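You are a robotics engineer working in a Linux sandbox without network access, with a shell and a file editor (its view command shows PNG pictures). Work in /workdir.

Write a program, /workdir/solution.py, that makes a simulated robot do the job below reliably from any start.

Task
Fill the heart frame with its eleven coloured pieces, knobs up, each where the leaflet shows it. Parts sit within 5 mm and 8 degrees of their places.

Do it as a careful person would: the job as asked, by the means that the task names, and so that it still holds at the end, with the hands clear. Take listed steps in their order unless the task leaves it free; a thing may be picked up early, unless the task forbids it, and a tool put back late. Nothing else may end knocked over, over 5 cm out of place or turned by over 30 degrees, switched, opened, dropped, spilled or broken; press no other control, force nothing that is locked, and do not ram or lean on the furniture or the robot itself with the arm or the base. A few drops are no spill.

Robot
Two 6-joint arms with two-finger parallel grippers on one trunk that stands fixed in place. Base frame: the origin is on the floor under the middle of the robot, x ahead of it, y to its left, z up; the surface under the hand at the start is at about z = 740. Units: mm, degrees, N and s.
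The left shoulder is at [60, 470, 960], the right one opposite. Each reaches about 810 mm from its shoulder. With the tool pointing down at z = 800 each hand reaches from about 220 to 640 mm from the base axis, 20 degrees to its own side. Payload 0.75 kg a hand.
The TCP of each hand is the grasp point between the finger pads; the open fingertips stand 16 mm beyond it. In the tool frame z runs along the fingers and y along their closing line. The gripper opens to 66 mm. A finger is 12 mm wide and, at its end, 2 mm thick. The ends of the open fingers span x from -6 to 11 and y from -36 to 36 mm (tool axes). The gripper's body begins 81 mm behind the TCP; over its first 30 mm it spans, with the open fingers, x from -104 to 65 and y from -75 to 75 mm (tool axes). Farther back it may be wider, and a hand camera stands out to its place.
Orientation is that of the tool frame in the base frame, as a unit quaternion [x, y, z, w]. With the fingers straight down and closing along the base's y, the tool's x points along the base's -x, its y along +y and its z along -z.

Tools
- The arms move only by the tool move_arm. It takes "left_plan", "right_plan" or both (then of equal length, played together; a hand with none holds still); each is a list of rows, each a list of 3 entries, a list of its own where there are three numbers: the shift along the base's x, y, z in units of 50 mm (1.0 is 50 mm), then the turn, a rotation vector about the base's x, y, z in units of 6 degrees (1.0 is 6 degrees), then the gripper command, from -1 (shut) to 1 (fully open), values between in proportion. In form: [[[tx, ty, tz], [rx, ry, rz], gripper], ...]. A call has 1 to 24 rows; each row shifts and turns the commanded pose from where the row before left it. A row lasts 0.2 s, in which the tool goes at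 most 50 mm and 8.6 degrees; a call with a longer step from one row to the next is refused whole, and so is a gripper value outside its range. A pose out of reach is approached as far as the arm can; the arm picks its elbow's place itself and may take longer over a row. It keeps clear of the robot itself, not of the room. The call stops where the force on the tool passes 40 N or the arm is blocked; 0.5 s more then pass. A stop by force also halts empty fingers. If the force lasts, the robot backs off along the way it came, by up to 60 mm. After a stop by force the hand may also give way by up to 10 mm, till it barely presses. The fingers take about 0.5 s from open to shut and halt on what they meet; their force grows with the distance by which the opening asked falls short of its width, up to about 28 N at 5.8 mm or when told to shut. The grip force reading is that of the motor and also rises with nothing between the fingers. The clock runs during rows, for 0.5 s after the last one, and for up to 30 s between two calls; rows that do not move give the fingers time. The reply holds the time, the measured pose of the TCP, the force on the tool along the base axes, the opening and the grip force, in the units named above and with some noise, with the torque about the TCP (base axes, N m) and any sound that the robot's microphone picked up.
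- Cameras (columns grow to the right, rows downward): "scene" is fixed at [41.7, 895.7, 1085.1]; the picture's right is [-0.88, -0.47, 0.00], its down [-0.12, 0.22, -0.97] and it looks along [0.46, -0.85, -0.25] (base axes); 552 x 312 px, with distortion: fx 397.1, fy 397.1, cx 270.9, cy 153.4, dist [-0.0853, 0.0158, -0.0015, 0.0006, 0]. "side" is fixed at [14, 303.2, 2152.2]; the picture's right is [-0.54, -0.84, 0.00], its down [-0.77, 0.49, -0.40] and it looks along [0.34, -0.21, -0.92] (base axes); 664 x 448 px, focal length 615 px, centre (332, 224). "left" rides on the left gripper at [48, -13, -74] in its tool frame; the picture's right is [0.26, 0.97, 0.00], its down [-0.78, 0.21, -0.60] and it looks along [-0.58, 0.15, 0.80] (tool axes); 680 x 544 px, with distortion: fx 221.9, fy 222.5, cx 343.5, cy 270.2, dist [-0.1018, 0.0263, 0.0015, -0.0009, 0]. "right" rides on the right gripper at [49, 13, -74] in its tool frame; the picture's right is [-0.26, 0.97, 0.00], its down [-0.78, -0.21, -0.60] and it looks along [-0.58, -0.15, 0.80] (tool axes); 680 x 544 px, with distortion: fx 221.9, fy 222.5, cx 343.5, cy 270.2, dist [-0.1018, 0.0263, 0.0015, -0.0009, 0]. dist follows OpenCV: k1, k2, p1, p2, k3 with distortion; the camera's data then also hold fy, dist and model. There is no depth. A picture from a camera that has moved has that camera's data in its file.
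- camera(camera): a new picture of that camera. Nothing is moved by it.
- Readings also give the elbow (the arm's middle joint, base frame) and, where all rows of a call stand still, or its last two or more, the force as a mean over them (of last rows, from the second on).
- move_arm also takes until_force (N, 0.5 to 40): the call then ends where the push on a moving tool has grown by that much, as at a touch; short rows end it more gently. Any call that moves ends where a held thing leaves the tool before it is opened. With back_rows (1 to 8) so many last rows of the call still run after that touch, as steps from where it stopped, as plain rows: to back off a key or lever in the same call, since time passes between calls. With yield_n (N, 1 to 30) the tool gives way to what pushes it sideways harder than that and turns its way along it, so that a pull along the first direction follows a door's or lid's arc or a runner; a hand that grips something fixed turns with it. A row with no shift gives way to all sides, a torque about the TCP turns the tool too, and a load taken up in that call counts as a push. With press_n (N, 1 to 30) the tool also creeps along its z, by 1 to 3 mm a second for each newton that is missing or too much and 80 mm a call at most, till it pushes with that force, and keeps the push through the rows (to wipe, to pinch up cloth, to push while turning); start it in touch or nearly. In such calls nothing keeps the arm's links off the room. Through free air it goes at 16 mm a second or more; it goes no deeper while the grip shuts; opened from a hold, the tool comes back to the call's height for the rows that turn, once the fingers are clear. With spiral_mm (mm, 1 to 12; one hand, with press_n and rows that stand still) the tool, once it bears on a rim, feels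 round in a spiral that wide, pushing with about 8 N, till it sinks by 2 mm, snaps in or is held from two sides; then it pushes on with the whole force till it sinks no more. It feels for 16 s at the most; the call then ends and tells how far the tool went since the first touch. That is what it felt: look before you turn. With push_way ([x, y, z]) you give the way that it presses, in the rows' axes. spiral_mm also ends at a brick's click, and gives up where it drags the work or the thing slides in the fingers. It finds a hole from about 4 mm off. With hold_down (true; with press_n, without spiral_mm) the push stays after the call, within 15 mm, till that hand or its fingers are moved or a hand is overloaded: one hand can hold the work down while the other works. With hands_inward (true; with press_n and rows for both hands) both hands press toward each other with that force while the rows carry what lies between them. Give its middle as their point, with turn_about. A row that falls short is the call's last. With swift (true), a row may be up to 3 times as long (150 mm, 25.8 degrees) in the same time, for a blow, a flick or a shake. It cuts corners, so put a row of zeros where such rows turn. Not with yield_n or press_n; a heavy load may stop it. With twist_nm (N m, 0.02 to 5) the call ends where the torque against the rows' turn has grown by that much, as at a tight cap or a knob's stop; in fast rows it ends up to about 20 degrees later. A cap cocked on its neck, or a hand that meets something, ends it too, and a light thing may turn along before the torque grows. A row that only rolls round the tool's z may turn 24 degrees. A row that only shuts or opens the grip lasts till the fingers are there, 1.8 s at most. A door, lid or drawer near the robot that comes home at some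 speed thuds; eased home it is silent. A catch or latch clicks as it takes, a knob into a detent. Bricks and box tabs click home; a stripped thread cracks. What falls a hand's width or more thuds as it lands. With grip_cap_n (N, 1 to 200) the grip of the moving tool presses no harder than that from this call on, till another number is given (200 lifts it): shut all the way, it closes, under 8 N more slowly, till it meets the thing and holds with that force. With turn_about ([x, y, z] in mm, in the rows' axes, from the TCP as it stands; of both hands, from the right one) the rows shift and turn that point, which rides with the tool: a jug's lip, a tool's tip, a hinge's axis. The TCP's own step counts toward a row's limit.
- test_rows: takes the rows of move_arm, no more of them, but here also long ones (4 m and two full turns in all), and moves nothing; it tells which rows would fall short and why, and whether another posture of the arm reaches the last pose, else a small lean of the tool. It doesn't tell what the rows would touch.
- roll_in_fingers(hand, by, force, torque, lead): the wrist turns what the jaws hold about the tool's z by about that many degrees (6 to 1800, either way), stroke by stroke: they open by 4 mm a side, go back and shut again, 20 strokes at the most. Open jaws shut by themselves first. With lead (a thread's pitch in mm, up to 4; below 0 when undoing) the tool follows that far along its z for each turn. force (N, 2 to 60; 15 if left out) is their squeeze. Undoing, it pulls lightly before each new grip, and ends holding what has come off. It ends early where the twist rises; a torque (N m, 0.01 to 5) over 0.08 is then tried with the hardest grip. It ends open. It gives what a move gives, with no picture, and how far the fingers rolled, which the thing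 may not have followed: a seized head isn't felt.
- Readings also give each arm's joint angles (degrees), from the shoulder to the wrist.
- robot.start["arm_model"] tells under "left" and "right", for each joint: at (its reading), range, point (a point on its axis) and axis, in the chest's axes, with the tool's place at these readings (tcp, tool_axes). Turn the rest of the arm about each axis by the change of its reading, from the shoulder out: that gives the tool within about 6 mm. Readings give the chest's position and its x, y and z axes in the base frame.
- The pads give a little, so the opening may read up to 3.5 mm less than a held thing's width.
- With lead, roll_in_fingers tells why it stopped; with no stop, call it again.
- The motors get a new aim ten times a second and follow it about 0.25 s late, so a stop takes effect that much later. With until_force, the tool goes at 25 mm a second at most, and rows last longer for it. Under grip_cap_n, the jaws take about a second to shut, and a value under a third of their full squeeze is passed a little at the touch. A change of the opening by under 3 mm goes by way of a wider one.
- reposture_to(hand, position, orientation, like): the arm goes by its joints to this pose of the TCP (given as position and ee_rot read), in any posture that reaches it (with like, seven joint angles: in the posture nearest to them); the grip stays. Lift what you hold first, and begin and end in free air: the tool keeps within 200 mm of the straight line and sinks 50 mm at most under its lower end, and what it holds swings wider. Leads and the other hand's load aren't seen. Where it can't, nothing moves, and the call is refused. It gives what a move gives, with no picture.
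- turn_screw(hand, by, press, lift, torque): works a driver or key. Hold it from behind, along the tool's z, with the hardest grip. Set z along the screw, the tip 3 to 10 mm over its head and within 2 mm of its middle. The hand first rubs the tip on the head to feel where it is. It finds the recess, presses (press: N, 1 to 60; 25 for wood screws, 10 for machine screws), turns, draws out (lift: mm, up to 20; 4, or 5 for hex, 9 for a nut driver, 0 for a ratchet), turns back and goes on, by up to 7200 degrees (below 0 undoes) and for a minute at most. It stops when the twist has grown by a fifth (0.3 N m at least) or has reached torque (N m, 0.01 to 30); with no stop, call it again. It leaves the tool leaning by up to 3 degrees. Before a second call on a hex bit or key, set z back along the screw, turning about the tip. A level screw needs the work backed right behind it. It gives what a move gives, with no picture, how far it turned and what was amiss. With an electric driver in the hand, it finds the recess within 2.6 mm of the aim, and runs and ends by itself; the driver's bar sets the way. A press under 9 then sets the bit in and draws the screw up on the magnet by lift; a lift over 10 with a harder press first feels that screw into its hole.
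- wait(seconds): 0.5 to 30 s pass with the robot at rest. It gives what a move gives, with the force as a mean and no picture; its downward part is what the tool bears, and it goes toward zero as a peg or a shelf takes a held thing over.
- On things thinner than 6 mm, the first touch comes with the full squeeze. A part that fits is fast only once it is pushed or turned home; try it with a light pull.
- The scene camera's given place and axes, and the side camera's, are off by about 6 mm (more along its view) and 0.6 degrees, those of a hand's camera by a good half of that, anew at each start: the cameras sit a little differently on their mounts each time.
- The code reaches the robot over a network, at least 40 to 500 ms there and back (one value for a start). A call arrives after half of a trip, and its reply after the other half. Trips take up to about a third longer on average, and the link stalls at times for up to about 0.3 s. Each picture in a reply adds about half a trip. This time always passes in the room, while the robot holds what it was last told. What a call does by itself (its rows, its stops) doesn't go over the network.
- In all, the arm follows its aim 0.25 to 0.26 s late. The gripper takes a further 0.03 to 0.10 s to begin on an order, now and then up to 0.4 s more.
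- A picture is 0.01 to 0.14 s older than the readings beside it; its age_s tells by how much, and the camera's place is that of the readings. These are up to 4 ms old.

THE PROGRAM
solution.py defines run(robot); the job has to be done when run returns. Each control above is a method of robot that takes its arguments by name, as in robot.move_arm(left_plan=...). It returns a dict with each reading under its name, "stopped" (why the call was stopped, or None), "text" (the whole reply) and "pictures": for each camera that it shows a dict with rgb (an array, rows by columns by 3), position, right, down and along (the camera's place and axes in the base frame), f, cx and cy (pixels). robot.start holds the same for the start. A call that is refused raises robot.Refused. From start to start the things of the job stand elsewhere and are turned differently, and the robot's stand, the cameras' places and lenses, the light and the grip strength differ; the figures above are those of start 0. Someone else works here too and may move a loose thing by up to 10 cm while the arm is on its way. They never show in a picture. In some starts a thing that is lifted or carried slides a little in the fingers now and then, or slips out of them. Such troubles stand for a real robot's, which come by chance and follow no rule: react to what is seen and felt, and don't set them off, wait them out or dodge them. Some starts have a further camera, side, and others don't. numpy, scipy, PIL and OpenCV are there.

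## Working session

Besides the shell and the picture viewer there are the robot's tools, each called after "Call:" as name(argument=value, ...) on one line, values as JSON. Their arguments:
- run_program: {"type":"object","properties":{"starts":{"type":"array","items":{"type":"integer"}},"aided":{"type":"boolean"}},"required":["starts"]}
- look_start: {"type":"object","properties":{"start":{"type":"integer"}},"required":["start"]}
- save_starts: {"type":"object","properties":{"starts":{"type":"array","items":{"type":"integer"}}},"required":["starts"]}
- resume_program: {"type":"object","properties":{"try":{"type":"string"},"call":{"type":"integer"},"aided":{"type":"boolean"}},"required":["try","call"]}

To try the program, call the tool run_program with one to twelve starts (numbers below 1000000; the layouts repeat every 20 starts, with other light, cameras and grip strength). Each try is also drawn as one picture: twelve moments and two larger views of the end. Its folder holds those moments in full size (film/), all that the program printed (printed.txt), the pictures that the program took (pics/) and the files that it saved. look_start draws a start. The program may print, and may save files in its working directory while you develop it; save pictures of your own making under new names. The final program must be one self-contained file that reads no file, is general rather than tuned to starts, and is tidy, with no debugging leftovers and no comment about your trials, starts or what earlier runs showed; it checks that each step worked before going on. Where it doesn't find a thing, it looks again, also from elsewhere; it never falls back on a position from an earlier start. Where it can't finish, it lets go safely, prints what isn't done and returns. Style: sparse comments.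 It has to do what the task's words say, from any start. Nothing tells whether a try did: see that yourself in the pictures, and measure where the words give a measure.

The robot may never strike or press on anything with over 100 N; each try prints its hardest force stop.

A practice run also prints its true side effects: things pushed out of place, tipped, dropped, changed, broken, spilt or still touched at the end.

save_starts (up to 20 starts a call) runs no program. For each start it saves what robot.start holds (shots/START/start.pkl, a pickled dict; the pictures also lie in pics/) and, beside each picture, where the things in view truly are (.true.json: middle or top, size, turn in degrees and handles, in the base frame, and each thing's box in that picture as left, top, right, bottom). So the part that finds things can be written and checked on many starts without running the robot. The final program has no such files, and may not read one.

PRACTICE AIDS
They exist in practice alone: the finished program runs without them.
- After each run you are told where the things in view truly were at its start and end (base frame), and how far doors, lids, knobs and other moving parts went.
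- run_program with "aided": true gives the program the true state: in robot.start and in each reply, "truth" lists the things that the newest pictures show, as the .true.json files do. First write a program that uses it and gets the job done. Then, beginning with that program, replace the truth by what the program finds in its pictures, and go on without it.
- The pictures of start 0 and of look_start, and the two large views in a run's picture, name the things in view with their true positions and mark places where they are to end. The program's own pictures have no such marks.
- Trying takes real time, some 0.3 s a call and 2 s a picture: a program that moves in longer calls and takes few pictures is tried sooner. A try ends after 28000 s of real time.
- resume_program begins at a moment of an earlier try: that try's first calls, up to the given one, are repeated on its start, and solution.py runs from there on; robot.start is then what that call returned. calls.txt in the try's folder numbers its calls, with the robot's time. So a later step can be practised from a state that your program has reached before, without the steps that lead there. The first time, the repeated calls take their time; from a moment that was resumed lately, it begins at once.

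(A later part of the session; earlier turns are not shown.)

```bash
cd /workdir && ls && wc -l src/* && cat build.sh && cat src/a_geometry*
```

```text
an1.py
an2.py
ba.py
build.sh
cam.py
col.py
dev.py
fing.py
fing2.py
geo1.py
kin.py
leaf.py
mo.py
mo2.py
mot.py
pics
rl.py
runs
shots
solution.py
src
start0
t1.py
t2.py
tmp
truth.py
  336 src/a_geometry.py
  258 src/b_vision.py
  265 src/c_world.py
  106 src/d_motion.py
  169 src/e_planner.py
  339 src/f_job.py
   70 src/z_debug.py
 1543 total
#!/bin/bash
cd /workdir
if [ "$1" = final ]; then cat src/[a-y]_*.py > solution.py; else cat src/[a-z]_*.py > solution.py; fi
python3 -c "import ast;ast.parse(open('solution.py').read())"
"""Fills the heart frame with its eleven pieces, guided by the two hand cameras."""
from itertools import product

import cv2
import numpy as np
from numpy.linalg import inv, norm
from scipy.linalg import block_diag
from scipy.ndimage import gaussian_filter1d
from scipy.spatial import ConvexHull
from scipy.spatial.transform import Rotation

DEG = np.pi / 180
HANDS = ("left", "right")
TABLE = 740.0
HOVER, OPENING, RELEASE = 50.0, 36.0, 20.0

POCKET, OUTER, FLOOR, RIM = 58.0, 72.05, 6.0, 14.0
PLATE, KNOB_TOP, KNOB_RADIUS, INSET = 10.0, 28.0, 6.0, 0.5
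SHEET_WIDTH, SHEET_DEPTH, SHEET_HEIGHT, STAND_DEPTH = 420.0, 134.0, 265.0, 193.0

# Camera mounts in the tool frame: position and rotation vector in degrees.
MOUNTS = {
    "left": ((48.5, -13.0, -74.0), (-31.16, -23.94, 72.41)),
    "right": ((48.5, 13.0, -74.0), (-25.66, -33.35, 100.83)),
}
# One finger in the tool frame, y measured from its pad.
FINGER_EDGES = (
    ((7.77, 2.16, 15.96), (18.33, 24.34, -36.0), (0, 1, 0.4), 16),
    ((9.48, -0.08, 15.99), (-1.74, -0.22, 15.68), (0, -0.5, 1), 3),
    ((-1.73, -0.2, 15.65), (-26.18, 6.54, -52.0), (-0.5, -1, 0), 16),
)
FINGER_PARTS = (
    [(9.5, 0, 16), (-1.8, 0, 16), (8, 2.2, 16), (-1.8, 2.2, 16), (20.5, 5.5, -42), (19.5, 26, -40),
     (-26, 6.5, -52), (-26, 28, -52)],
    [(x, y, z) for x, z in ((20, -40), (27, -45), (29.5, -53), (27, -60), (20, -65), (-26, -52), (-20, -65))
     for y in (6, 27)],
    [(x, y, z) for x in (-20, 21) for y in (7, 28) for z in (-60, -85)],
)
TOP, FOOT, KNOB = range(3)


def pose(position=(0, 0, 0), turn=(0, 0, 0)):
    position, turn = np.broadcast_arrays(np.asarray(position, float), np.asarray(turn, float))
    result = np.zeros(position.shape[:-1] + (4, 4))
    result[..., :3, :3] = Rotation.from_rotvec(turn.reshape(-1, 3).copy()).as_matrix().reshape(turn.shape + (3,))
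    result[..., :3, 3] = position
    result[..., 3, 3] = 1
    return result


def about(axis, angle):
    return pose(turn=np.multiply.outer(angle, np.eye(3)["xyz".index(axis)]))


def flat(x, y, z, yaw=0.0):
    return pose(np.stack(np.broadcast_arrays(x, y, z), -1)) @ about("z", yaw)


def moved(start, step):
    return start @ pose(step[..., :3], step[..., 3:])


def twist(transform):
    return np.r_[transform[:3, 3], Rotation.from_matrix(transform[:3, :3]).as_rotvec()]


def adjoint(transform):
    turn = transform[:3, :3]
    return np.block([[turn, np.cross(transform[:3, 3], turn.T).T], [np.zeros((3, 3)), turn]])


def place(transform, points):
    return points @ np.swapaxes(transform[..., :3, :3], -1, -2) + transform[..., None, :3, 3]


def heading(transform):
    return np.arctan2(-transform[..., 0, 1], transform[..., 1, 1])


def tilt(transform):
    return np.arccos(np.clip(transform[2, 2], -1, 1))


def wrap(angle):
    return (angle + np.pi) % (2 * np.pi) - np.pi


def ramp(value, low, high):
    return np.clip((value - low) / (high - low), 0, 1)


def spread(shift, height, lean, yaw):
    return np.diag(np.square([shift, shift, height, lean * DEG, lean * DEG, yaw * DEG]))


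def lifted(points, height):
    return np.c_[points, np.full(len(points), float(height))]


def arc(centre, radius, first, last, step=11.25):
    angles = np.linspace(first, last, round(abs(last - first) / step) + 1) * DEG
    return [tuple(p) for p in centre + radius * np.c_[np.cos(angles), np.sin(angles)]]


def heart(radius):
    u = radius / np.sqrt(2)
    return np.array([(0, -2 * u)] + arc((u, u), radius, -45, 135) + arc((-u, u), radius, 45, 225)[1:])


def heart_distance(points, radius):
    u = radius / np.sqrt(2)
    x, y = np.abs(points[..., 0]), points[..., 1]
    return np.minimum((x + np.abs(y)) / np.sqrt(2), np.hypot(x - u, y - u)) - radius


def outward(polygon):
    along = np.roll(polygon, -1, 0) - polygon
    return np.c_[along[:, 1], -along[:, 0]] / norm(along, axis=1)[:, None]


def shrunk(polygon, by):
    after = outward(polygon)
    before = np.roll(after, 1, 0)
    return polygon - by * (after + before) / (1 + (after * before).sum(1))[:, None]


def centroid(polygon):
    following = np.roll(polygon, -1, 0)
    areas = polygon[:, 0] * following[:, 1] - polygon[:, 1] * following[:, 0]
    return areas @ (polygon + following) / (3 * areas.sum())


def hull(points):
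    return np.unique(ConvexHull(points).equations.round(5), axis=0)


def prism(polygon, low, high):
    return hull(np.vstack([lifted(polygon, low), lifted(polygon, high)]))


def outside(planes, points):
    return (points @ planes[:, :-1].T + planes[:, -1]).max(-1)


def crossed(planes, eye, points):
    """Whether the lines from the eye to the points pass through a convex solid."""
    start = planes[:, :3] @ eye + planes[:, 3]
    slope = (points - eye) @ planes[:, :3].T
    share = -start / np.where(np.abs(slope) < 1e-9, 1e-9, slope)
    enter = np.where(slope < -1e-9, share, 0).max(1).clip(0)
    leave = np.where(slope >= -1e-9, share, 1).min(1).clip(None, 1)
    return enter < leave


def edge_marks(polygon, height, kind, spacing, facing=1):
    """Samples along an outline: point, direction, outward normal, kind, length."""
    rows = []
    for a, b, normal in zip(polygon, np.roll(polygon, -1, 0), facing * outward(polygon)):
        length = norm(b - a)
        margin = 2.0 if length > 20 else 0.0
        count = max(1, round((length - 2 * margin) / spacing))
        step = (length - 2 * margin) / count
        way = (b - a) / length
        rows += [[*(a + way * (margin + step * (i + 0.5))), height, *way, 0, *normal, 0, kind, step]
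                 for i in range(count)]
    return np.array(rows)


def line_marks(a, b, normal, count):
    a, b = np.array(a, float), np.array(b, float)
    length = norm(b - a)
    return np.array([[*(a + (b - a) * t), *((b - a) / length), *normal, TOP, length / count]
                     for t in np.linspace(0.08, 0.88, count)])


def hue_saturation(rgb):
    a = rgb[..., 0] - (rgb[..., 1] + rgb[..., 2]) / 2
    b = (rgb[..., 1] - rgb[..., 2]) * 0.866
    return np.arctan2(b, a), np.hypot(a, b) / (rgb.max(-1) + 0.05)


def greyness(rgb):
    return ramp(hue_saturation(rgb)[1], 0.3, 0.15)


class Piece:
    """A tile with its knob; the origin is under the knob, the axes are the frame's when in place."""
    evidence, wall, bevel, face = 12, PLATE, 0.5, PLATE

    def __init__(self, tile, colour, snug, symmetry=1):
        tile = np.array(tile, float)
        self.slot = centroid(tile)
        self.outline = shrunk(tile, INSET) - self.slot
        self.radius = norm(self.outline, axis=1).max()
        normals = outward(self.outline)
        self.sides = np.c_[normals, -(normals * self.outline).sum(1)]
        self.colour, self.snug = np.array(colour), np.array(snug, float)
        self.hue, self.saturation = hue_saturation(self.colour)
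        self.value, self.grey = max(colour), self.saturation < 0.1
        self.twins = about("z", np.arange(symmetry) * 2 * np.pi / symmetry)
        cap = np.array(arc((0, 0), KNOB_RADIUS, 0, 330, 30))
        self.marks = np.vstack([edge_marks(self.outline, PLATE - self.bevel, TOP, 4),
                                edge_marks(shrunk(self.outline, 0.3), 0.8, FOOT, 4),
                                edge_marks(shrunk(cap, 0.6), KNOB_TOP - self.bevel, KNOB, 4)])
        self.plate = prism(self.outline, 0.3, PLATE - 0.7)
        self.knob = prism(cap * 1.15, PLATE, KNOB_TOP + 0.5)

    def tinted(self, rgb):
        hue, saturation = hue_saturation(rgb)
        return (ramp(np.abs(wrap(hue - self.hue)), 30 * DEG, 15 * DEG)
                * ramp(saturation, 0.2 * self.saturation, 0.5 * self.saturation))

    def likeness(self, rgb):
        value = rgb.max(-1)
        if not self.grey:
            return self.tinted(rgb) * ramp(np.abs(np.log((value + 0.01) / self.value)), 0.6, 0.3)
        if self.value < 1:
            return greyness(rgb) * ramp(value, 0.9, 0.55)
        return greyness(rgb) * ramp(rgb.mean(-1), 1.0, 1.25)

    def gate(self, inner, outer, rise, crease, kind):
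        if not self.grey:
            trust = self.tinted(inner) * np.where(crease, rise < 0, 1 - 0.7 * self.tinted(outer))
        elif self.value < 1:
            trust = greyness(inner) * np.where(crease, (rise < 0) * ramp(outer.max(-1), 0.8, 0.5), rise > 0)
        else:
            trust = greyness(inner) * np.where(np.where(kind == TOP, rise < 0, rise > 0), 1, 0.75 * ~crease)
        return np.where(kind == KNOB, greyness(inner), trust)


class Frame:
    """The origin is under the middle of the heart's square, y points to the lobes."""
    evidence, wall, bevel, face = 30, RIM - FLOOR, 0.0, RIM
    outline = heart(OUTER)
    radius = norm(outline, axis=1).max()
    marks = np.vstack([edge_marks(shrunk(outline, -0.4), RIM, TOP, 7),
                       edge_marks(shrunk(heart(POCKET), -INSET), FLOOR, FOOT, 9, facing=-1)])

    @staticmethod
    def gate(inner, outer, rise, crease, kind):
        return greyness(inner) * greyness(outer)


class Leaflet:
    """The origin is the middle of the sheet's foot, x points to its back."""
    evidence, wall, bevel = 8, 0.0, 0.0
    corners = np.array([(0, -0.5, 0), (0, 0.5, 0), (1, 0.5, 1), (1, -0.5, 1)]) * (
        SHEET_DEPTH, SHEET_WIDTH, SHEET_HEIGHT)
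    marks = np.vstack([line_marks(corners[0], corners[1], (-0.45, 0, -0.9), 30),
                       line_marks(corners[1], corners[2], (0, 1, 0), 20),
                       line_marks(corners[0], corners[3], (0, -1, 0), 20)])
    solid = hull(np.vstack([corners, corners[:2] + (STAND_DEPTH, 0, 0)]))

    @staticmethod
    def gate(inner, outer, rise, crease, kind):
        return greyness(inner) * (rise < 0)


class Fingers:
    evidence, wall, bevel = 30, 0.0, 0.0
    parts = [hull(np.array(part, float)) for part in FINGER_PARTS]

    def __init__(self, opening):
        one = np.vstack([line_marks(*edge) for edge in FINGER_EDGES])
        one[:, 1] += opening / 2
        self.marks = np.vstack([one, one * (1, -1, 1, 1, -1, 1, 1, -1, 1, 1, 1)])
        half = [planes @ pose((0, -opening / 2, 0)) for planes in self.parts]
        self.solids = half + [planes * (1, -1, 1, 1) for planes in half]

    @staticmethod
    def gate(inner, outer, rise, crease, kind):
        return ramp(inner.max(-1), 0.5, 0.35) * (rise > 0)


def leaflet_pieces():
    """The pieces in the leaflet's order: tile, colour against the table's, way to push it snug."""
    r, u = POCKET, POCKET / np.sqrt(2)
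    left, right = (-u, u), (u, u)
    return {
        "red square": Piece([(0, -2 * u), (u, -u), (0, 0), (-u, -u)], (1.2, 0.37, 0.36), (0, -1), 4),
        "green triangle": Piece([(-2 * u, 0), (-u, -u), (0, 0)], (0.39, 0.87, 0.5), (0, -1)),
        "yellow triangle": Piece([(0, 0), (u, -u), (2 * u, 0)], (1.32, 1.2, 0.5), (0, -1)),
        "purple triangle": Piece([(-2 * u, 0), (0, 0), left], (0.73, 0.51, 0.98), (-0.3, -1)),
        "blue rhomboid": Piece([(0, 0), (2 * u, 0), right, left], (0.4, 0.6, 1.13), (-0.3, -1), 2),
        "white triangle": Piece([left, right, (0, 2 * u)], (1.4, 1.4, 1.36), (0, -1)),
        "brown quadrant": Piece([left] + arc(left, r, 135, 225), (0.84, 0.59, 0.46), (-0.4, -0.9)),
        "orange quadrant": Piece([right] + arc(right, r, -45, 45), (1.35, 0.78, 0.33), (0.4, -0.9)),
        "black quadrant": Piece([left] + arc(left, r, 45, 135), (0.41, 0.41, 0.42), (0, 0)),
        "teal wedge": Piece([right] + arc(right, r, 45, 90), (0.42, 0.84, 0.84), (1, 0)),
        "pink wedge": Piece([right] + arc(right, r, 90, 135), (1.35, 0.82, 1.05), (0, 0)),
    }


PIECES = leaflet_pieces()
SHAPES = {"frame": Frame, "leaflet": Leaflet, **PIECES}


class Kinematics:
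    """Waist, shoulder, elbow and a spherical wrist; angles in radians, poses may be stacked."""

    def __init__(self, start, hand):
        model = start["arm_model"][hand]
        points = np.array(model["point"], float)
        self.shoulder = points[1] + start["chest position"]
        self.upper, self.fore = norm(points[3] - points[1]), norm(points[5] - points[3])
        self.hand = norm(model["tcp"] - points[5])

    def wrist(self, tool):
        return tool[..., :3, 3] - self.hand * tool[..., :3, 2] - self.shoulder

    def joints(self, tool):
        wrist = self.wrist(tool)
        length = norm(wrist, axis=-1).clip(50, self.upper + self.fore - 0.01)
        waist = np.arctan2(wrist[..., 1], wrist[..., 0])
        shoulder = (np.arctan2(norm(wrist[..., :2], axis=-1), wrist[..., 2])
                    - np.arccos((self.upper ** 2 + length ** 2 - self.fore ** 2) / (2 * self.upper * length)))
        elbow = np.arccos((length ** 2 - self.upper ** 2 - self.fore ** 2) / (2 * self.upper * self.fore))
        rest = about("y", -shoulder - elbow) @ about("z", -waist) @ tool
        return np.stack([waist, shoulder, elbow, np.arctan2(rest[..., 1, 2], rest[..., 0, 2]),
                         np.arccos(rest[..., 2, 2].clip(-1, 1)), np.arctan2(rest[..., 2, 1], -rest[..., 2, 0])], -1)

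    def chain(self, joints):
        link, links = pose(self.shoulder), []
        for axis, angle, length in zip("zyyzyz", joints, (0, self.upper, self.fore, 0, 0, self.hand)):
            links.append(link)
            link = link @ about(axis, angle) @ pose((0, 0, length))
        return links, link

    def tool(self, joints):
        return self.chain(joints)[1]

    def jacobian(self, joints):
        """The tool's twist in its own axes for each joint."""
        links, tool = self.chain(joints)
        back = inv(tool)
        return np.array([adjoint(back @ link)[:, 3 + "xyz".index(axis)] for axis, link in zip("zyyzyz", links)]).T
```

```bash
cd /workdir && cat src/b_vision*
```

```text
class View:
    """A hand camera's picture, balanced so that the table is about (1, 1, 1)."""

    def __init__(self, hand, picture, reading, opening):
        self.hand, self.reading, self.fingers = hand, reading, Fingers(opening)
        self.focal = np.array([picture["f"], picture.get("fy", picture["f"])])
        self.centre = np.array([picture["cx"], picture["cy"]])
        self.distortion = np.array(picture.get("dist", [0] * 5), float)
        rgb = np.asarray(picture["rgb"], np.float32)
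        self.size = np.array(rgb.shape[1::-1])
        upper = rgb[:self.size[1] // 2:4, ::4].reshape(-1, 3)
        table = np.median(upper[upper.max(1) >= 0.5 * np.percentile(upper.max(1), 80)], 0).clip(20)
        self.rgb, self.ceiling = rgb / table, 255 / table
        self.free = np.ones(rgb.shape[:2], np.float32)

    def mask_fingers(self, mount):
        columns, rows = self.size // 4
        pixels = np.stack(np.meshgrid(np.arange(columns), np.arange(rows)), -1).reshape(-1, 1, 2) * 4 + 1.5
        matrix = np.array([[self.focal[0], 0, self.centre[0]], [0, self.focal[1], self.centre[1]], [0, 0, 1]])
        rays = place(mount, 300 * lifted(cv2.undistortPoints(pixels, matrix, self.distortion)[:, 0], 1))
        hidden = np.any([crossed(planes, mount[:3, 3], rays) for planes in self.fingers.solids], 0)
        hidden = cv2.resize(hidden.reshape(rows, columns).astype(np.float32), tuple(self.size))
        self.free = (cv2.dilate(hidden, np.ones((5, 5))) < 0.5).astype(np.float32)

    def project(self, points):
        x, y = np.moveaxis(points[..., :2] / points[..., 2:].clip(1), -1, 0).clip(-4, 4)
        k1, k2, p1, p2, k3 = self.distortion
        r2 = x * x + y * y
        gain = 1 + r2 * (k1 + r2 * (k2 + r2 * k3))
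        return self.centre + self.focal * np.stack([x * gain + 2 * p1 * x * y + p2 * (r2 + 2 * x * x),
                                                    y * gain + 2 * p2 * x * y + p1 * (r2 + 2 * y * y)], -1)

    def colours(self, pixels):
        return cv2.remap(self.rgb, pixels.astype(np.float32), None, cv2.INTER_LINEAR, borderMode=cv2.BORDER_REPLICATE)

    def clear(self, pixels):
        return cv2.remap(self.free, pixels.astype(np.float32), None, cv2.INTER_NEAREST)


class Trace:
    """Edges found across a shape's expected outline, and how a twist of the shape would shift that outline."""

    def __init__(self, view, shape, relative, hidden, prior):
        marks = shape.marks
        points, along, normal, kind, length = marks[:, :3], marks[:, 3:6], marks[:, 6:9], marks[:, 9], marks[:, 10]
        seen = place(relative, points)
        pixels = view.project(seen)

        def flow(step):
            return (view.project(seen + 0.05 * step @ relative[:3, :3].T) - pixels) / 0.05

        way = flow(along)
        scale = norm(way, axis=1) + 1e-9
        across = np.c_[way[:, 1], -way[:, 0]] / scale[:, None]
        slope = np.stack([(flow(axis) * across).sum(1) for axis in np.eye(3)], 1)
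        sign = np.sign((slope * normal).sum(1))[:, None]
        across, slope = across * sign, slope * sign
        wall = -slope[:, 2] * shape.wall
        usable = np.where(kind == FOOT, wall > 1.5, (kind == KNOB) | (wall < 1.5) | (wall > 3))
        usable &= (seen[:, 2] > 15) & (view.clear(pixels[None])[0] > 0) & ~hidden(points, kind)
        usable &= ((pixels > 4) & (pixels < view.size - 5)).all(1)
        self.count = int(usable.sum())
        if self.count < 6:
            return
        self.pixels, self.across, self.kind = pixels[usable], across[usable], kind[usable]
        self.slope = np.c_[slope, np.cross(points, slope)][usable]
        self.usable, self.wall = usable, wall[usable]
        weight = (np.minimum(length * scale, 12) / 12 * np.where(kind == KNOB, 0.4, 1))[usable]
        self.extent = (length * scale)[usable & (kind == TOP)].sum()
        self.share = length[usable & (kind == TOP)].sum() / length[kind == TOP].sum()
        self.weight = weight * min(1, shape.evidence / weight.sum())
        self.doubt = np.sqrt(np.einsum("ni,ij,nj->n", self.slope, prior, self.slope))
        reach = int(np.clip(3 * self.doubt.max(), 3, 30)) + 3
        offsets = np.arange(-reach, reach + 0.25, 0.5)
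        lines = self.pixels[:, None] + offsets[:, None] * self.across[:, None]
        aside = self.across[:, None, ::-1] * (1, -1)
        profile = sum(view.colours(lines + k * aside) for k in (-1, 0, 1)) / 3
        change = 2 * gaussian_filter1d(profile, 1.4, axis=1, order=1, mode="nearest")
        size = norm(change, axis=2) / np.sqrt(3)
        before, after = np.roll(size, 1, 1), np.roll(size, -1, 1)
        crease = ((kind == TOP) & (wall > 3))[usable, None]
        trust = shape.gate(np.roll(profile, 4, 1), np.roll(profile, -4, 1), change.sum(2), crease, self.kind[:, None])
        strength = trust * size ** 2 / (size ** 2 + 0.015 ** 2) * (size > before) * (size >= after) * view.clear(lines)
        strength *= 0.7 + 0.3 * size / (size + 0.06)
        strength[:, :4] = strength[:, -4:] = 0
        peaks = offsets + 0.25 * (before - after) / np.minimum(before - 2 * size + after, -1e-9)
        peaks -= crease * shape.bevel * (slope * ((0, 0, 1) - normal)).sum(1)[usable, None]
        best = np.argsort(-strength, 1)[:, :5]
        self.peaks, self.strength = np.take_along_axis(peaks, best, 1), np.take_along_axis(strength, best, 1)

    def match(self, steps, width):
        """For each twist and sample: how well it meets an edge, and where that edge is."""
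        miss = self.peaks - (steps @ self.slope.T)[..., None]
        fits = self.strength * np.exp(-0.5 * (miss / width) ** 2)
        best = fits.argmax(2)
        samples = np.arange(self.count)
        return fits.max(2), self.peaks[samples, best]

    def settle(self, steps, origin, stiffness, widths):
        for width in widths:
            fits, peaks = self.match(steps, width)
            weights = fits * self.weight / max(0.5, width / 2) ** 2
            information = np.einsum("kn,ni,nj->kij", weights, self.slope, self.slope)
            pull = (weights * peaks) @ self.slope + stiffness @ origin
            steps = np.linalg.solve(information + stiffness, pull[..., None])[..., 0]
        return steps, information


class Fit:
    """The twist that best lays a shape's outline on a picture's edges, given its prior covariance."""

    def __init__(self, view, shape, relative, prior, hidden):
        self.quality = self.extent = self.share = 0.0
        self.prior, stiffness = prior, inv(prior)
        trace = Trace(view, shape, relative, lambda p, k: hidden(np.eye(4), p, k), prior)
        if trace.count < 6:
            return
        width = max(1.2, np.median(trace.doubt) / 2.5)
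        draws = np.random.default_rng(0).normal(0, 1.25, (1200 if width > 1.2 else 150, 6))
        steps = np.vstack([np.zeros(6), draws @ np.linalg.cholesky(prior).T])

        def merit(steps, width):
            return 4 * trace.match(steps, width)[0] @ trace.weight - 0.5 * ((steps @ stiffness) * steps).sum(1)

        steps = steps[np.r_[0, np.argsort(-merit(steps, width))[:24]]]
        steps = trace.settle(steps, np.zeros(6), stiffness, np.geomspace(width, 1, 7))[0]
        self.step = steps[merit(steps, 1).argmax()]
        for widths in ((2, 1.5, 1.2, 1), (1, 1, 0.8)):
            shift = moved(np.eye(4), self.step)
            trace = Trace(view, shape, relative @ shift, lambda p, k: hidden(shift, p, k), np.zeros((6, 6)))
            if trace.count < 6:
                return
            steps, information = trace.settle(np.zeros((1, 6)), -self.step, stiffness, widths)
            self.step = twist(moved(shift, steps[0]))
        self.trace, self.information = trace, information[0]
        self.quality = np.average(trace.match(steps, 1)[0][0], weights=trace.weight * np.where(trace.kind == TOP, 1, 0.4))
        self.extent, self.share = trace.extent, trace.share
        self.surprise = np.sqrt(self.step @ stiffness @ self.step)


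class Plan:
    """A picture redrawn as seen from above, for one height; rows run along x, columns along y."""
    cell = 2.0

    def __init__(self, world, view, height, centre, half):
        self.x, self.y = (np.arange(c - h, c + h, self.cell) for c, h in zip(centre, half))
        self.points = np.stack(np.broadcast_arrays(self.x[:, None], self.y, height), -1)
        camera = world.camera(view)
        seen = place(inv(camera), self.points)
        pixels = view.project(seen)
        away = self.points - camera[:3, 3]
        self.valid = view.clear(pixels) * (seen[..., 2] > 15) * (norm(away, axis=2) < -2.6 * away[..., 2])
        self.rgb, self.ceiling = view.colours(pixels), view.ceiling

    def even_out(self):
        """Divides by the table's own brightness nearby."""
        grey = np.where(self.valid > 0, self.rgb.mean(2), 1)
        coarse = cv2.medianBlur((grey[::4, ::4] * 128).clip(40, 255).astype(np.uint8), 17)
        self.rgb = self.rgb / cv2.resize(coarse / np.float32(128), grey.shape[::-1])[..., None].clip(0.7, 1.4)

    def edges(self):
        """Edge strength as a complex number with twice the edge's angle."""
        grey = cv2.GaussianBlur(self.rgb.mean(2), (0, 0), 0.8)
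        slope = (cv2.Sobel(grey, -1, 0, 1) + 1j * cv2.Sobel(grey, -1, 1, 0)) / 8
        return slope ** 2 / (np.abs(slope) ** 2 + 0.012 ** 2) * cv2.erode(self.valid, np.ones((5, 5), np.uint8))

    def stamp(self, outline, yaw, half):
        image = np.zeros((2 * half + 1, 2 * half + 1), np.uint8)
        corners = place(about("z", yaw), lifted(outline, 0))[:, 1::-1] / self.cell + half
        cv2.fillPoly(image, [np.round(corners * 16).astype(np.int32)], 255, cv2.LINE_AA, 4)
        return image / np.float32(255)


def correlate(image, kernel):
    return cv2.filter2D(np.float32(image), -1, np.float32(kernel), borderType=cv2.BORDER_CONSTANT)


def summit(score):
    return np.unravel_index(score.argmax(), score.shape)


def nearest_colour(samples, plan):
    tone = np.median(samples, 0)
    return min(PIECES.values(), key=lambda piece: norm(np.minimum(piece.colour, plan.ceiling) - tone)
               + (piece.grey or piece.tinted(tone) == 0))


def piece_guesses(plan, piece, allowed):
    """Likely places of a piece: blobs of its colour, then the turns at which its outline covers them."""
    like = np.float32(piece.likeness(plan.rgb) * plan.valid * allowed)
    blobs = cv2.GaussianBlur(like, (0, 0), 4) - cv2.GaussianBlur(like, (0, 0), 14)
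    half, slack = int(piece.radius / plan.cell) + 6, 10
    padded = np.pad(like, half + slack)
    yaws = np.arange(0, 360, 10) * DEG
    stamps = [plan.stamp(piece.outline, yaw, half) for yaw in yaws]
    guesses = []
    for _ in range(3):
        row, column = summit(blobs)
        if blobs[row, column] < (0.04 if piece.grey else 0.15):
            break
        near = np.s_[max(0, row - 15):row + 15, max(0, column - 15):column + 15]
        blobs[max(0, row - 20):row + 20, max(0, column - 20):column + 20] = 0
        if not piece.grey and nearest_colour(plan.rgb[near][like[near] > 0.5 * like[near].max()], plan) is not piece:
            continue
        patch = padded[row:row + 2 * (half + slack) + 1, column:column + 2 * (half + slack) + 1]
        scores = np.array([cv2.matchTemplate(patch, stamp, cv2.TM_CCOEFF_NORMED) for stamp in stamps])
        least = max(0.4, scores.max() - 0.1)
        for _ in range(3):
            turn, i, j = summit(scores)
            if scores[turn, i, j] < least:
                break
            x, y = plan.points[row, column, :2] + (np.array([i, j]) - slack) * plan.cell
            guesses.append((scores[turn, i, j], x, y, yaws[turn]))
            scores[np.abs(wrap(yaws - yaws[turn])) < 35 * DEG] = 0
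    return sorted(guesses, reverse=True)[:5]


def frame_guesses(plan):
    edges = plan.edges()
    edges = [cv2.GaussianBlur(np.float32(part), (0, 0), 1.5)[::2, ::2] for part in (edges.real, edges.imag)]
    marks = np.vstack([edge_marks(heart(radius), 0, TOP, 4) for radius in (OUTER, POCKET)])
    half = int(Frame.radius / plan.cell / 2) + 2
    guesses = []
    for yaw in np.arange(0, 360, 5) * DEG:
        turn = np.exp(1j * yaw)
        cells = (marks[:, 0] + 1j * marks[:, 1]) * turn / plan.cell / 2
        kernel = np.zeros((2 * half + 1, 2 * half + 1), complex)
        np.add.at(kernel, (np.round(cells.real).astype(int) + half, np.round(cells.imag).astype(int) + half),
                  ((marks[:, 6] + 1j * marks[:, 7]) * turn) ** 2 / len(marks))
        score = correlate(edges[0], kernel.real) + correlate(edges[1], kernel.imag)
        row, column = summit(score)
        guesses.append((score[row, column], plan.x[2 * row], plan.y[2 * column], yaw))
    return sorted(guesses, reverse=True)[:3]


def leaflet_guesses(plans):
    """The sheet's foot is a straight edge of known length, bright on its far side."""
    total = count = 0
    for plan in plans:
        grey = cv2.GaussianBlur(plan.rgb.min(2), (0, 0), 1.5)
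        rise = np.roll(grey, -4, 0) - np.roll(grey, 4, 0)
        valid = cv2.erode(plan.valid, np.ones((11, 11), np.uint8))
        total, count = total + valid * np.tanh(rise / 0.15), count + valid
    rise = np.float32(total / (count + 0.5))[::2, ::2]
    cell = 2 * Plan.cell
    along = np.arange(-0.6 * SHEET_WIDTH, 0.6 * SHEET_WIDTH, cell)
    half = len(along) // 2 + 2
    guesses = []
    for yaw in np.arange(-40, 41, 1.5) * DEG:
        kernel = np.zeros((2 * half + 1, 2 * half + 1))
        cells = np.round(np.outer((-np.sin(yaw), np.cos(yaw)), along) / cell).astype(int) + half
        np.add.at(kernel, tuple(cells), np.where(np.abs(along) < SHEET_WIDTH / 2, 1, -1.5) * cell / SHEET_WIDTH)
        score = correlate(rise, kernel)
        row, column = summit(score)
        guesses.append((score[row, column], plans[0].x[2 * row], plans[0].y[2 * column], yaw))
    return sorted(guesses, reverse=True)[:3]
```

```bash
cd /workdir && cat src/c_world* src/d_motion*
```

```text
class World:
    """A Kalman filter over the arms' reading errors, the camera mounts and the poses of all things."""
    ERROR = np.r_[np.array([0.4, 0.5, 0.6, 1, 1, 1.5, 0.5, 0.5]) * DEG, np.tile([3, 3, 3] + [1.5 * DEG] * 3, 2),
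                  np.full(4, 1.5 * DEG)]
    DRIFT = spread(2, 2, 0.5, 0.5)

    def __init__(self, kinematics):
        self.kinematics = kinematics
        blocks = {}
        for hand in HANDS:
            blocks["error", hand] = np.diag(self.ERROR ** 2)
            blocks["drift", hand] = self.DRIFT
            blocks["mount", hand] = spread(2.5, 3.5, 0.3, 0.3)
        blocks.update({name: np.eye(6) for name in SHAPES})
        ends = np.cumsum([len(block) for block in blocks.values()])
        self.index = {key: slice(end - len(block), end) for (key, block), end in zip(blocks.items(), ends)}
        self.covariance = block_diag(*blocks.values())
        self.values = {key: np.zeros(len(block)) for key, block in blocks.items() if key[0] in ("error", "drift")}
        self.poses = {("mount", hand): pose(at, np.array(turn) * DEG) for hand, (at, turn) in MOUNTS.items()}
        self.holder = {}
        self.posture = {}

    def known(self, names=SHAPES):
        return [name for name in names if name in self.poses]

    def error_basis(self, hand, reading):
        """The ways in which a tool may lie off its reading: joint zeros, sag, and offsets in tool and base axes."""
        arm = self.kinematics[hand]
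        joints = arm.joints(reading)
        jacobian = arm.jacobian(joints)
        sag = jacobian[:, 1:3] * (norm(arm.wrist(reading)[:2]) / 500, np.sin(joints[1] + joints[2]))
        turns = jacobian[:, 1:5] * np.repeat([0, 1], 3)[:, None]
        return np.c_[jacobian, sag, np.eye(6), np.kron(np.eye(2), reading[:3, :3].T), turns]

    def persistence(self, hand, reading):
        step = twist(inv(self.posture.get(hand, reading)) @ reading)
        return np.exp(-(2 + norm(step[:3]) + 150 * norm(step[3:])) / 600)

    def tool(self, hand, reading):
        return moved(reading, self.error_basis(hand, reading) @ self.values["error", hand]
                     + self.persistence(hand, reading) * self.values["drift", hand])

    def reading_for(self, hand, tool):
        reading = tool
        for _ in range(3):
            reading = tool @ inv(self.tool(hand, reading)) @ reading
        return reading

    def camera(self, view):
        return self.tool(view.hand, view.reading) @ self.poses["mount", view.hand]

    def advance(self, hand, reading):
        keep, drift = self.persistence(hand, reading), self.index["drift", hand]
        self.values["drift", hand] *= keep
        self.covariance[drift] *= keep
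        self.covariance[:, drift] *= keep
        self.covariance[drift, drift] += (1 - keep ** 2) * self.DRIFT
        self.posture[hand] = reading

    def rows(self, key, block=np.eye(6)):
        rows = np.zeros((len(block), len(self.covariance)))
        rows[:, self.index[key]] = block
        return rows

    def tool_rows(self, hand):
        return self.rows(("error", hand), self.error_basis(hand, self.posture[hand])) + self.rows(("drift", hand))

    def correct(self, rows, prior, step, posterior):
        gain = self.covariance @ rows.T @ inv(prior)
        change = gain @ step
        self.covariance -= gain @ (prior - posterior) @ gain.T
        self.covariance = (self.covariance + self.covariance.T) / 2
        for key in self.values:
            self.values[key] += change[self.index[key]]
        for key in self.poses:
            self.poses[key] = moved(self.poses[key], change[self.index[key]])

    def constrain(self, name, misfit, sigma):
        """Takes in that a function of a thing's pose is zero."""
        value = misfit(self.poses[name])
        slope = np.array([misfit(moved(self.poses[name], step)) - value for step in 1e-4 * np.eye(6)]).T / 1e-4
        rows = self.rows(name, slope)
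        prior = rows @ self.covariance @ rows.T + np.diag(np.square(sigma))
        self.correct(rows, prior, -value, np.zeros_like(prior))

    def rest(self, name, height):
        self.constrain(name, lambda at: np.r_[at[2, 3] - height, at[2, :2]], (0.1, 0.001, 0.001))

    def loosen(self, name, covariance):
        self.covariance[self.index[name], self.index[name]] += covariance

    def forget(self, name):
        self.poses.pop(name, None)
        self.holder.pop(name, None)

    def put(self, name, at, covariance):
        self.forget(name)
        self.covariance[self.index[name]] = self.covariance[:, self.index[name]] = 0
        self.poses[name] = at
        self.loosen(name, covariance)

    def reparent(self, name, rows):
        change = np.eye(len(self.covariance))
        change[self.index[name]] += rows
        self.covariance = change @ self.covariance @ change.T

    def attach(self, name, hand, reading):
        """From here on the piece's pose is kept in the tool frame, with its knob between the pads."""
        self.advance(hand, reading)
        self.poses[name] = inv(self.tool(hand, reading)) @ self.poses[name]
        self.reparent(name, -adjoint(inv(self.poses[name])) @ self.tool_rows(hand))
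        self.holder[name] = hand
        self.loosen_held(name, spread(1.5, 0.6, 0.7, 3))

    def loosen_held(self, name, covariance):
        rocking = np.r_[0, 0, 0, np.cross(self.poses[name][1, :3], (0, 0, 1))] * 3 * DEG
        self.loosen(name, covariance + np.outer(rocking, rocking))
        axis = np.array([(0, 0, PLATE + 4), (0, 0, KNOB_TOP)])
        self.constrain(name, lambda at: place(at, axis)[:, 1], (0.4, 0.4))
        self.constrain(name, lambda at: at[1, 2:3], (0.7 * DEG,))

    def detach(self, name, reading):
        hand = self.holder.pop(name)
        self.advance(hand, reading)
        self.reparent(name, adjoint(inv(self.poses[name])) @ self.tool_rows(hand))
        self.poses[name] = self.tool(hand, reading) @ self.poses[name]

    def where(self, name):
        hand = self.holder.get(name)
        return self.tool(hand, self.posture[hand]) @ self.poses[name] if hand else self.poses[name]

    def sight_test(self, view, name, at):
        """A function that tells which points of a thing the other things hide."""
        eye = self.camera(view)[:3, 3]
        others = {other: self.where(other) for other in self.known(PIECES) if other != name}
        solids = [planes @ inv(there) for other, there in others.items() if norm(there[:3, 3] - at[:3, 3]) < 220
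                  for planes in (PIECES[other].plate, PIECES[other].knob)]

        def hidden(shift, points, kind):
            points = place(at @ shift, points)
            result = np.zeros(len(points), bool)
            for planes in solids:
                result |= crossed(planes, eye, points)
            if name in PIECES:
                result |= crossed(PIECES[name].knob @ inv(at @ shift), eye, points) & (kind != KNOB)
                if "frame" in self.poses:
                    for height in TABLE + RIM - np.array([1.0, 4.0]):
                        share = (height - points[:, 2]) / (eye[2] - points[:, 2])
                        passing = place(inv(self.poses["frame"]), points + share[:, None] * (eye - points))
                        result |= ((share > 0) & (heart_distance(passing, POCKET) > 0)
                                   & (heart_distance(passing, OUTER) < 0))
            return result

        return hidden

    def fit(self, view, name, at=None, covariance=None):
        """Fits a thing where it is believed to be, or at a trial pose."""
        hand, camera = view.hand, self.camera(view)
        rows = self.rows(name) if at is None else 0 * self.rows(name)
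        at = self.where(name) if at is None else at
        relative = inv(camera) @ at
        rows -= adjoint(inv(relative)) @ self.rows(("mount", hand))
        if self.holder.get(name) != hand:
            rows -= adjoint(inv(at) @ self.tool(hand, view.reading)) @ self.tool_rows(hand)
        prior = rows @ self.covariance @ rows.T + spread(0.15, 0.2, 0.2, 0.1)
        if covariance is not None:
            prior = prior + covariance
        result = Fit(view, SHAPES[name], relative, prior, self.sight_test(view, name, at))
        result.rows, result.pose = rows, at
        return result

    def accept(self, fit):
        self.correct(fit.rows, fit.prior, fit.step, inv(inv(fit.prior) + fit.information))

    def enter(self, view):
        """Gets ready for a picture; empty fingers show how the camera sits on its mount."""
        self.advance(view.hand, view.reading)
        key = "mount", view.hand
        if view.hand not in self.holder.values() and view.free.all():
            rows = -adjoint(self.poses[key]) @ self.rows(key)
            prior = rows @ self.covariance @ rows.T + spread(0.2, 0.3, 0.2, 0.2)
            fit = Fit(view, view.fingers, inv(self.poses[key]), prior, lambda shift, points, kind: kind < 0)
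            if fit.quality > 0.5:
                fit.rows = rows
                self.accept(fit)
        if view.free.all():
            view.mask_fingers(self.poses[key])

    def see(self, view, names=SHAPES):
        """Takes in the named things, nearest first; gives the fit of each."""
        self.enter(view)
        eye = self.camera(view)[:3, 3]
        distance = {name: norm(self.where(name)[:3, 3] - eye) - 150 * (name == "frame") for name in self.known(names)}
        fits = {}
        for name in sorted(distance, key=distance.get):
            fits[name] = fit = self.fit(view, name)
            fit.good = fit.quality > 0.55 and fit.extent > 45 and fit.surprise < 6
            if fit.good:
                self.accept(fit)
        return fits

    def find(self, name, views, centre, half):
        """Searches pictures for a thing around a place; true if it was found."""
        self.forget(name)
        best = None
        for view in views:
            self.enter(view)
            plan = Plan(self, view, TABLE + SHAPES[name].face, centre, half)
            if not plan.valid.any():
                continue
            if name == "frame":
                guesses = frame_guesses(plan)
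            else:
                plan.even_out()
                guesses = piece_guesses(plan, PIECES[name], self.room_for(name, view, plan))
            for score, x, y, yaw in guesses:
                at, doubt = flat(x, y, TABLE, yaw), spread(4, 0.2, 0.2, 5)
                if name in PIECES and self.crowded(name, at):
                    eye = self.camera(view)[:3, 3]
                    at[:3, 3] += 8 * (eye - at[:3, 3]) / (eye[2] - TABLE)
                    doubt = spread(4, 6, 7, 5)
                fit = self.fit(view, name, at, doubt)
                merit = fit.quality * min(1, fit.share / 0.8) * min(1, fit.extent / 100) + 0.3 * score
                if fit.quality > 0.55 and fit.share > 0.45 and (best is None or merit > best[0]):
                    best = merit, view, moved(at, fit.step), doubt
        if best is None:
            return False
        _, view, at, doubt = best
        self.put(name, at, doubt + spread(10, 0, 0, 5))
        if doubt[2, 2] < 1:
            self.loosen(name, spread(0, 30, 30, 0))
            self.rest(name, TABLE)
        if not self.see(view, [name])[name].good:
            self.forget(name)
        return name in self.poses

    def find_leaflet(self, views, centre, half):
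        plans = []
        for view in views:
            self.enter(view)
            plans.append(Plan(self, view, TABLE, centre, half))
        for score, x, y, yaw in leaflet_guesses(plans)[:1]:
            self.put("leaflet", flat(x, y, TABLE, yaw), spread(8, 1, 0.5, 1.5))
            if score > 0.25 and sum(self.see(view, ["leaflet"])["leaflet"].good for view in views) >= 2:
                return True
        self.forget("leaflet")
        return False

    def room_for(self, name, view, plan):
        """Where in a plan a piece may be looked for: not on the leaflet, nor on another piece's knob."""
        room = np.ones(plan.valid.shape)
        if "leaflet" in self.poses:
            planes = (Leaflet.solid - (0, 0, 0, 5)) @ inv(self.poses["leaflet"])
            room *= ~crossed(planes, self.camera(view)[:3, 3], plan.points.reshape(-1, 3)).reshape(room.shape)
        return room

    def crowded(self, name, at):
        """Whether a piece at this pose would lie on the frame or on another piece."""
        points = place(at, PIECES[name].marks[:, :3])
        if "frame" in self.poses and heart_distance(place(inv(self.poses["frame"]), points), OUTER).min() < 4:
            return True
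        return any(outside(PIECES[other].sides, place(inv(self.where(other)), points)[:, :2]).min() < 4
                   for other in self.known(PIECES) if other != name and other not in self.holder)


class Setback(Exception):
    """A step didn't work; the piece is to be looked at and tried again."""


class Arm:
    """Moves an arm to given readings, aiming past them by what its joints are found to lag."""
    BAND = np.array([0.15, 0.95, 0.3, 0.25, 0.25, 0.35]) * DEG

    def __init__(self, robot, hand, kinematics):
        self.robot, self.hand, self.kinematics = robot, hand, kinematics
        self.note(robot.start)
        self.grip = self.width / 33 - 1
        picture = robot.start["pictures"][hand]
        camera = self.camera_pose(picture)
        self.mount = pose(MOUNTS[hand][0], twist(inv(self.reading) @ camera)[3:])
        self.camera_shift = camera[:3, 3] - (self.reading @ self.mount)[:3, 3]
        self.first_view = View(hand, picture, self.reading, self.width)
        # Lag: the unknown offset of the commanded pose, each joint's bias, and its friction band.
        self.lag = np.r_[np.zeros(12), self.BAND]
        self.lag_covariance = np.diag(np.r_[np.zeros(6), np.full(6, 0.2 * DEG), 0.25 * self.BAND] ** 2)
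        self.lose_aim()

    @staticmethod
    def camera_pose(picture):
        axes = np.array([picture["right"], picture["down"], picture["along"]]).T
        return pose(picture["position"], Rotation.from_matrix(axes).as_rotvec())

    def note(self, reply):
        self.reading = pose(reply[self.hand + "_position"], Rotation.from_quat(reply[self.hand + "_ee_rot"]).as_rotvec())
        self.width = reply[self.hand + "_width"]

    def lose_aim(self):
        self.aim = self.reading
        self.lag[:6] = self.lag_covariance[:6] = self.lag_covariance[:, :6] = 0
        self.lag_covariance[:6, :6] = spread(3, 8, 0.6, 0.4)

    def look(self):
        picture = self.robot.camera(camera=self.hand)["pictures"][self.hand]
        self.reading = pose(-self.camera_shift) @ self.camera_pose(picture) @ inv(self.mount)
        return View(self.hand, picture, self.reading, self.width)

    def lag_rows(self, joints, ways):
        offset = block_diag(self.kinematics.tool(joints)[:3, :3].T, np.eye(3))
        return np.c_[np.linalg.solve(self.kinematics.jacobian(joints), offset), np.eye(6), np.diag(ways)]

    def learn(self, before, ways):
        joints = self.kinematics.joints(self.reading)
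        distance = min(norm(joints - before), 1)
        self.lag_covariance[6:12, 6:12] += np.diag((0.004 + 0.15 * distance) * self.BAND ** 2)
        sliding = (joints - before) * ways > 0.05 * DEG
        rows = self.lag_rows(joints, ways)
        miss = wrap(self.kinematics.joints(self.aim) - joints) - rows @ self.lag
        noise = self.BAND * np.where(sliding, 0.2, np.where(ways == 0, 2, 0.35))
        gain = self.lag_covariance @ rows.T @ inv(rows @ self.lag_covariance @ rows.T + np.diag(noise ** 2))
        self.lag += gain @ miss
        self.lag_covariance -= gain @ rows @ self.lag_covariance

    def play(self, aims):
        rows = []
        for aim in aims:
            shift = (aim[:3, 3] - self.aim[:3, 3]) / 50
            turn = twist(aim @ inv(self.aim))[3:] / (6 * DEG)
            count = int(max(norm(shift) / 0.95, norm(turn) / 1.4)) + 1
            rows += [[(shift / count).tolist(), (turn / count).tolist(), float(self.grip)]] * count
            self.aim = aim
        for first in range(0, len(rows), 24):
            reply = self.robot.move_arm(**{self.hand + "_plan": rows[first:first + 24]})
            self.note(reply)
            if reply["stopped"]:
                self.lose_aim()
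                raise Setback(f"the {self.hand} arm was stopped: {reply['stopped']}")
        miss = twist(inv(self.reading) @ self.aim)
        if norm(miss[:3]) > 45 or norm(miss[3:]) > 6 * DEG:
            self.lose_aim()
            raise Setback(f"the {self.hand} arm fell short")

    def follow(self, path, free=True):
        """Goes through joint postures; free tells that nothing is touched on the way."""
        before = previous = self.kinematics.joints(self.reading)
        ways, aims = np.zeros(6), []
        for joints in path:
            stirring = np.abs(joints - previous) > 0.02 * DEG
            turned = np.where(stirring, np.sign(joints - previous), ways)
            if not aims:
                aims.append(self.kinematics.tool(previous + self.lag_rows(previous, 0.8 * turned) @ self.lag))
            before = np.where(turned != ways, previous, before)
            ways, previous = turned, np.where(stirring, joints, previous)
            aims.append(self.kinematics.tool(joints + self.lag_rows(joints, ways) @ self.lag))
        self.play(aims)
        if free:
            self.learn(before, ways)

    def relax(self):
        joints = self.kinematics.joints(self.reading)
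        return self.kinematics.tool(joints + self.lag_rows(joints, np.zeros(6)) @ self.lag)

    def open(self, opening):
        """Takes the strain off the joints first, so that the arm doesn't spring when the fingers let go."""
        self.play([self.relax()])
        self.grip = opening / 33 - 1
        self.play([self.aim] * 2)

    def holds(self):
        return self.grip < -0.9 and 7 < self.width < 16
```

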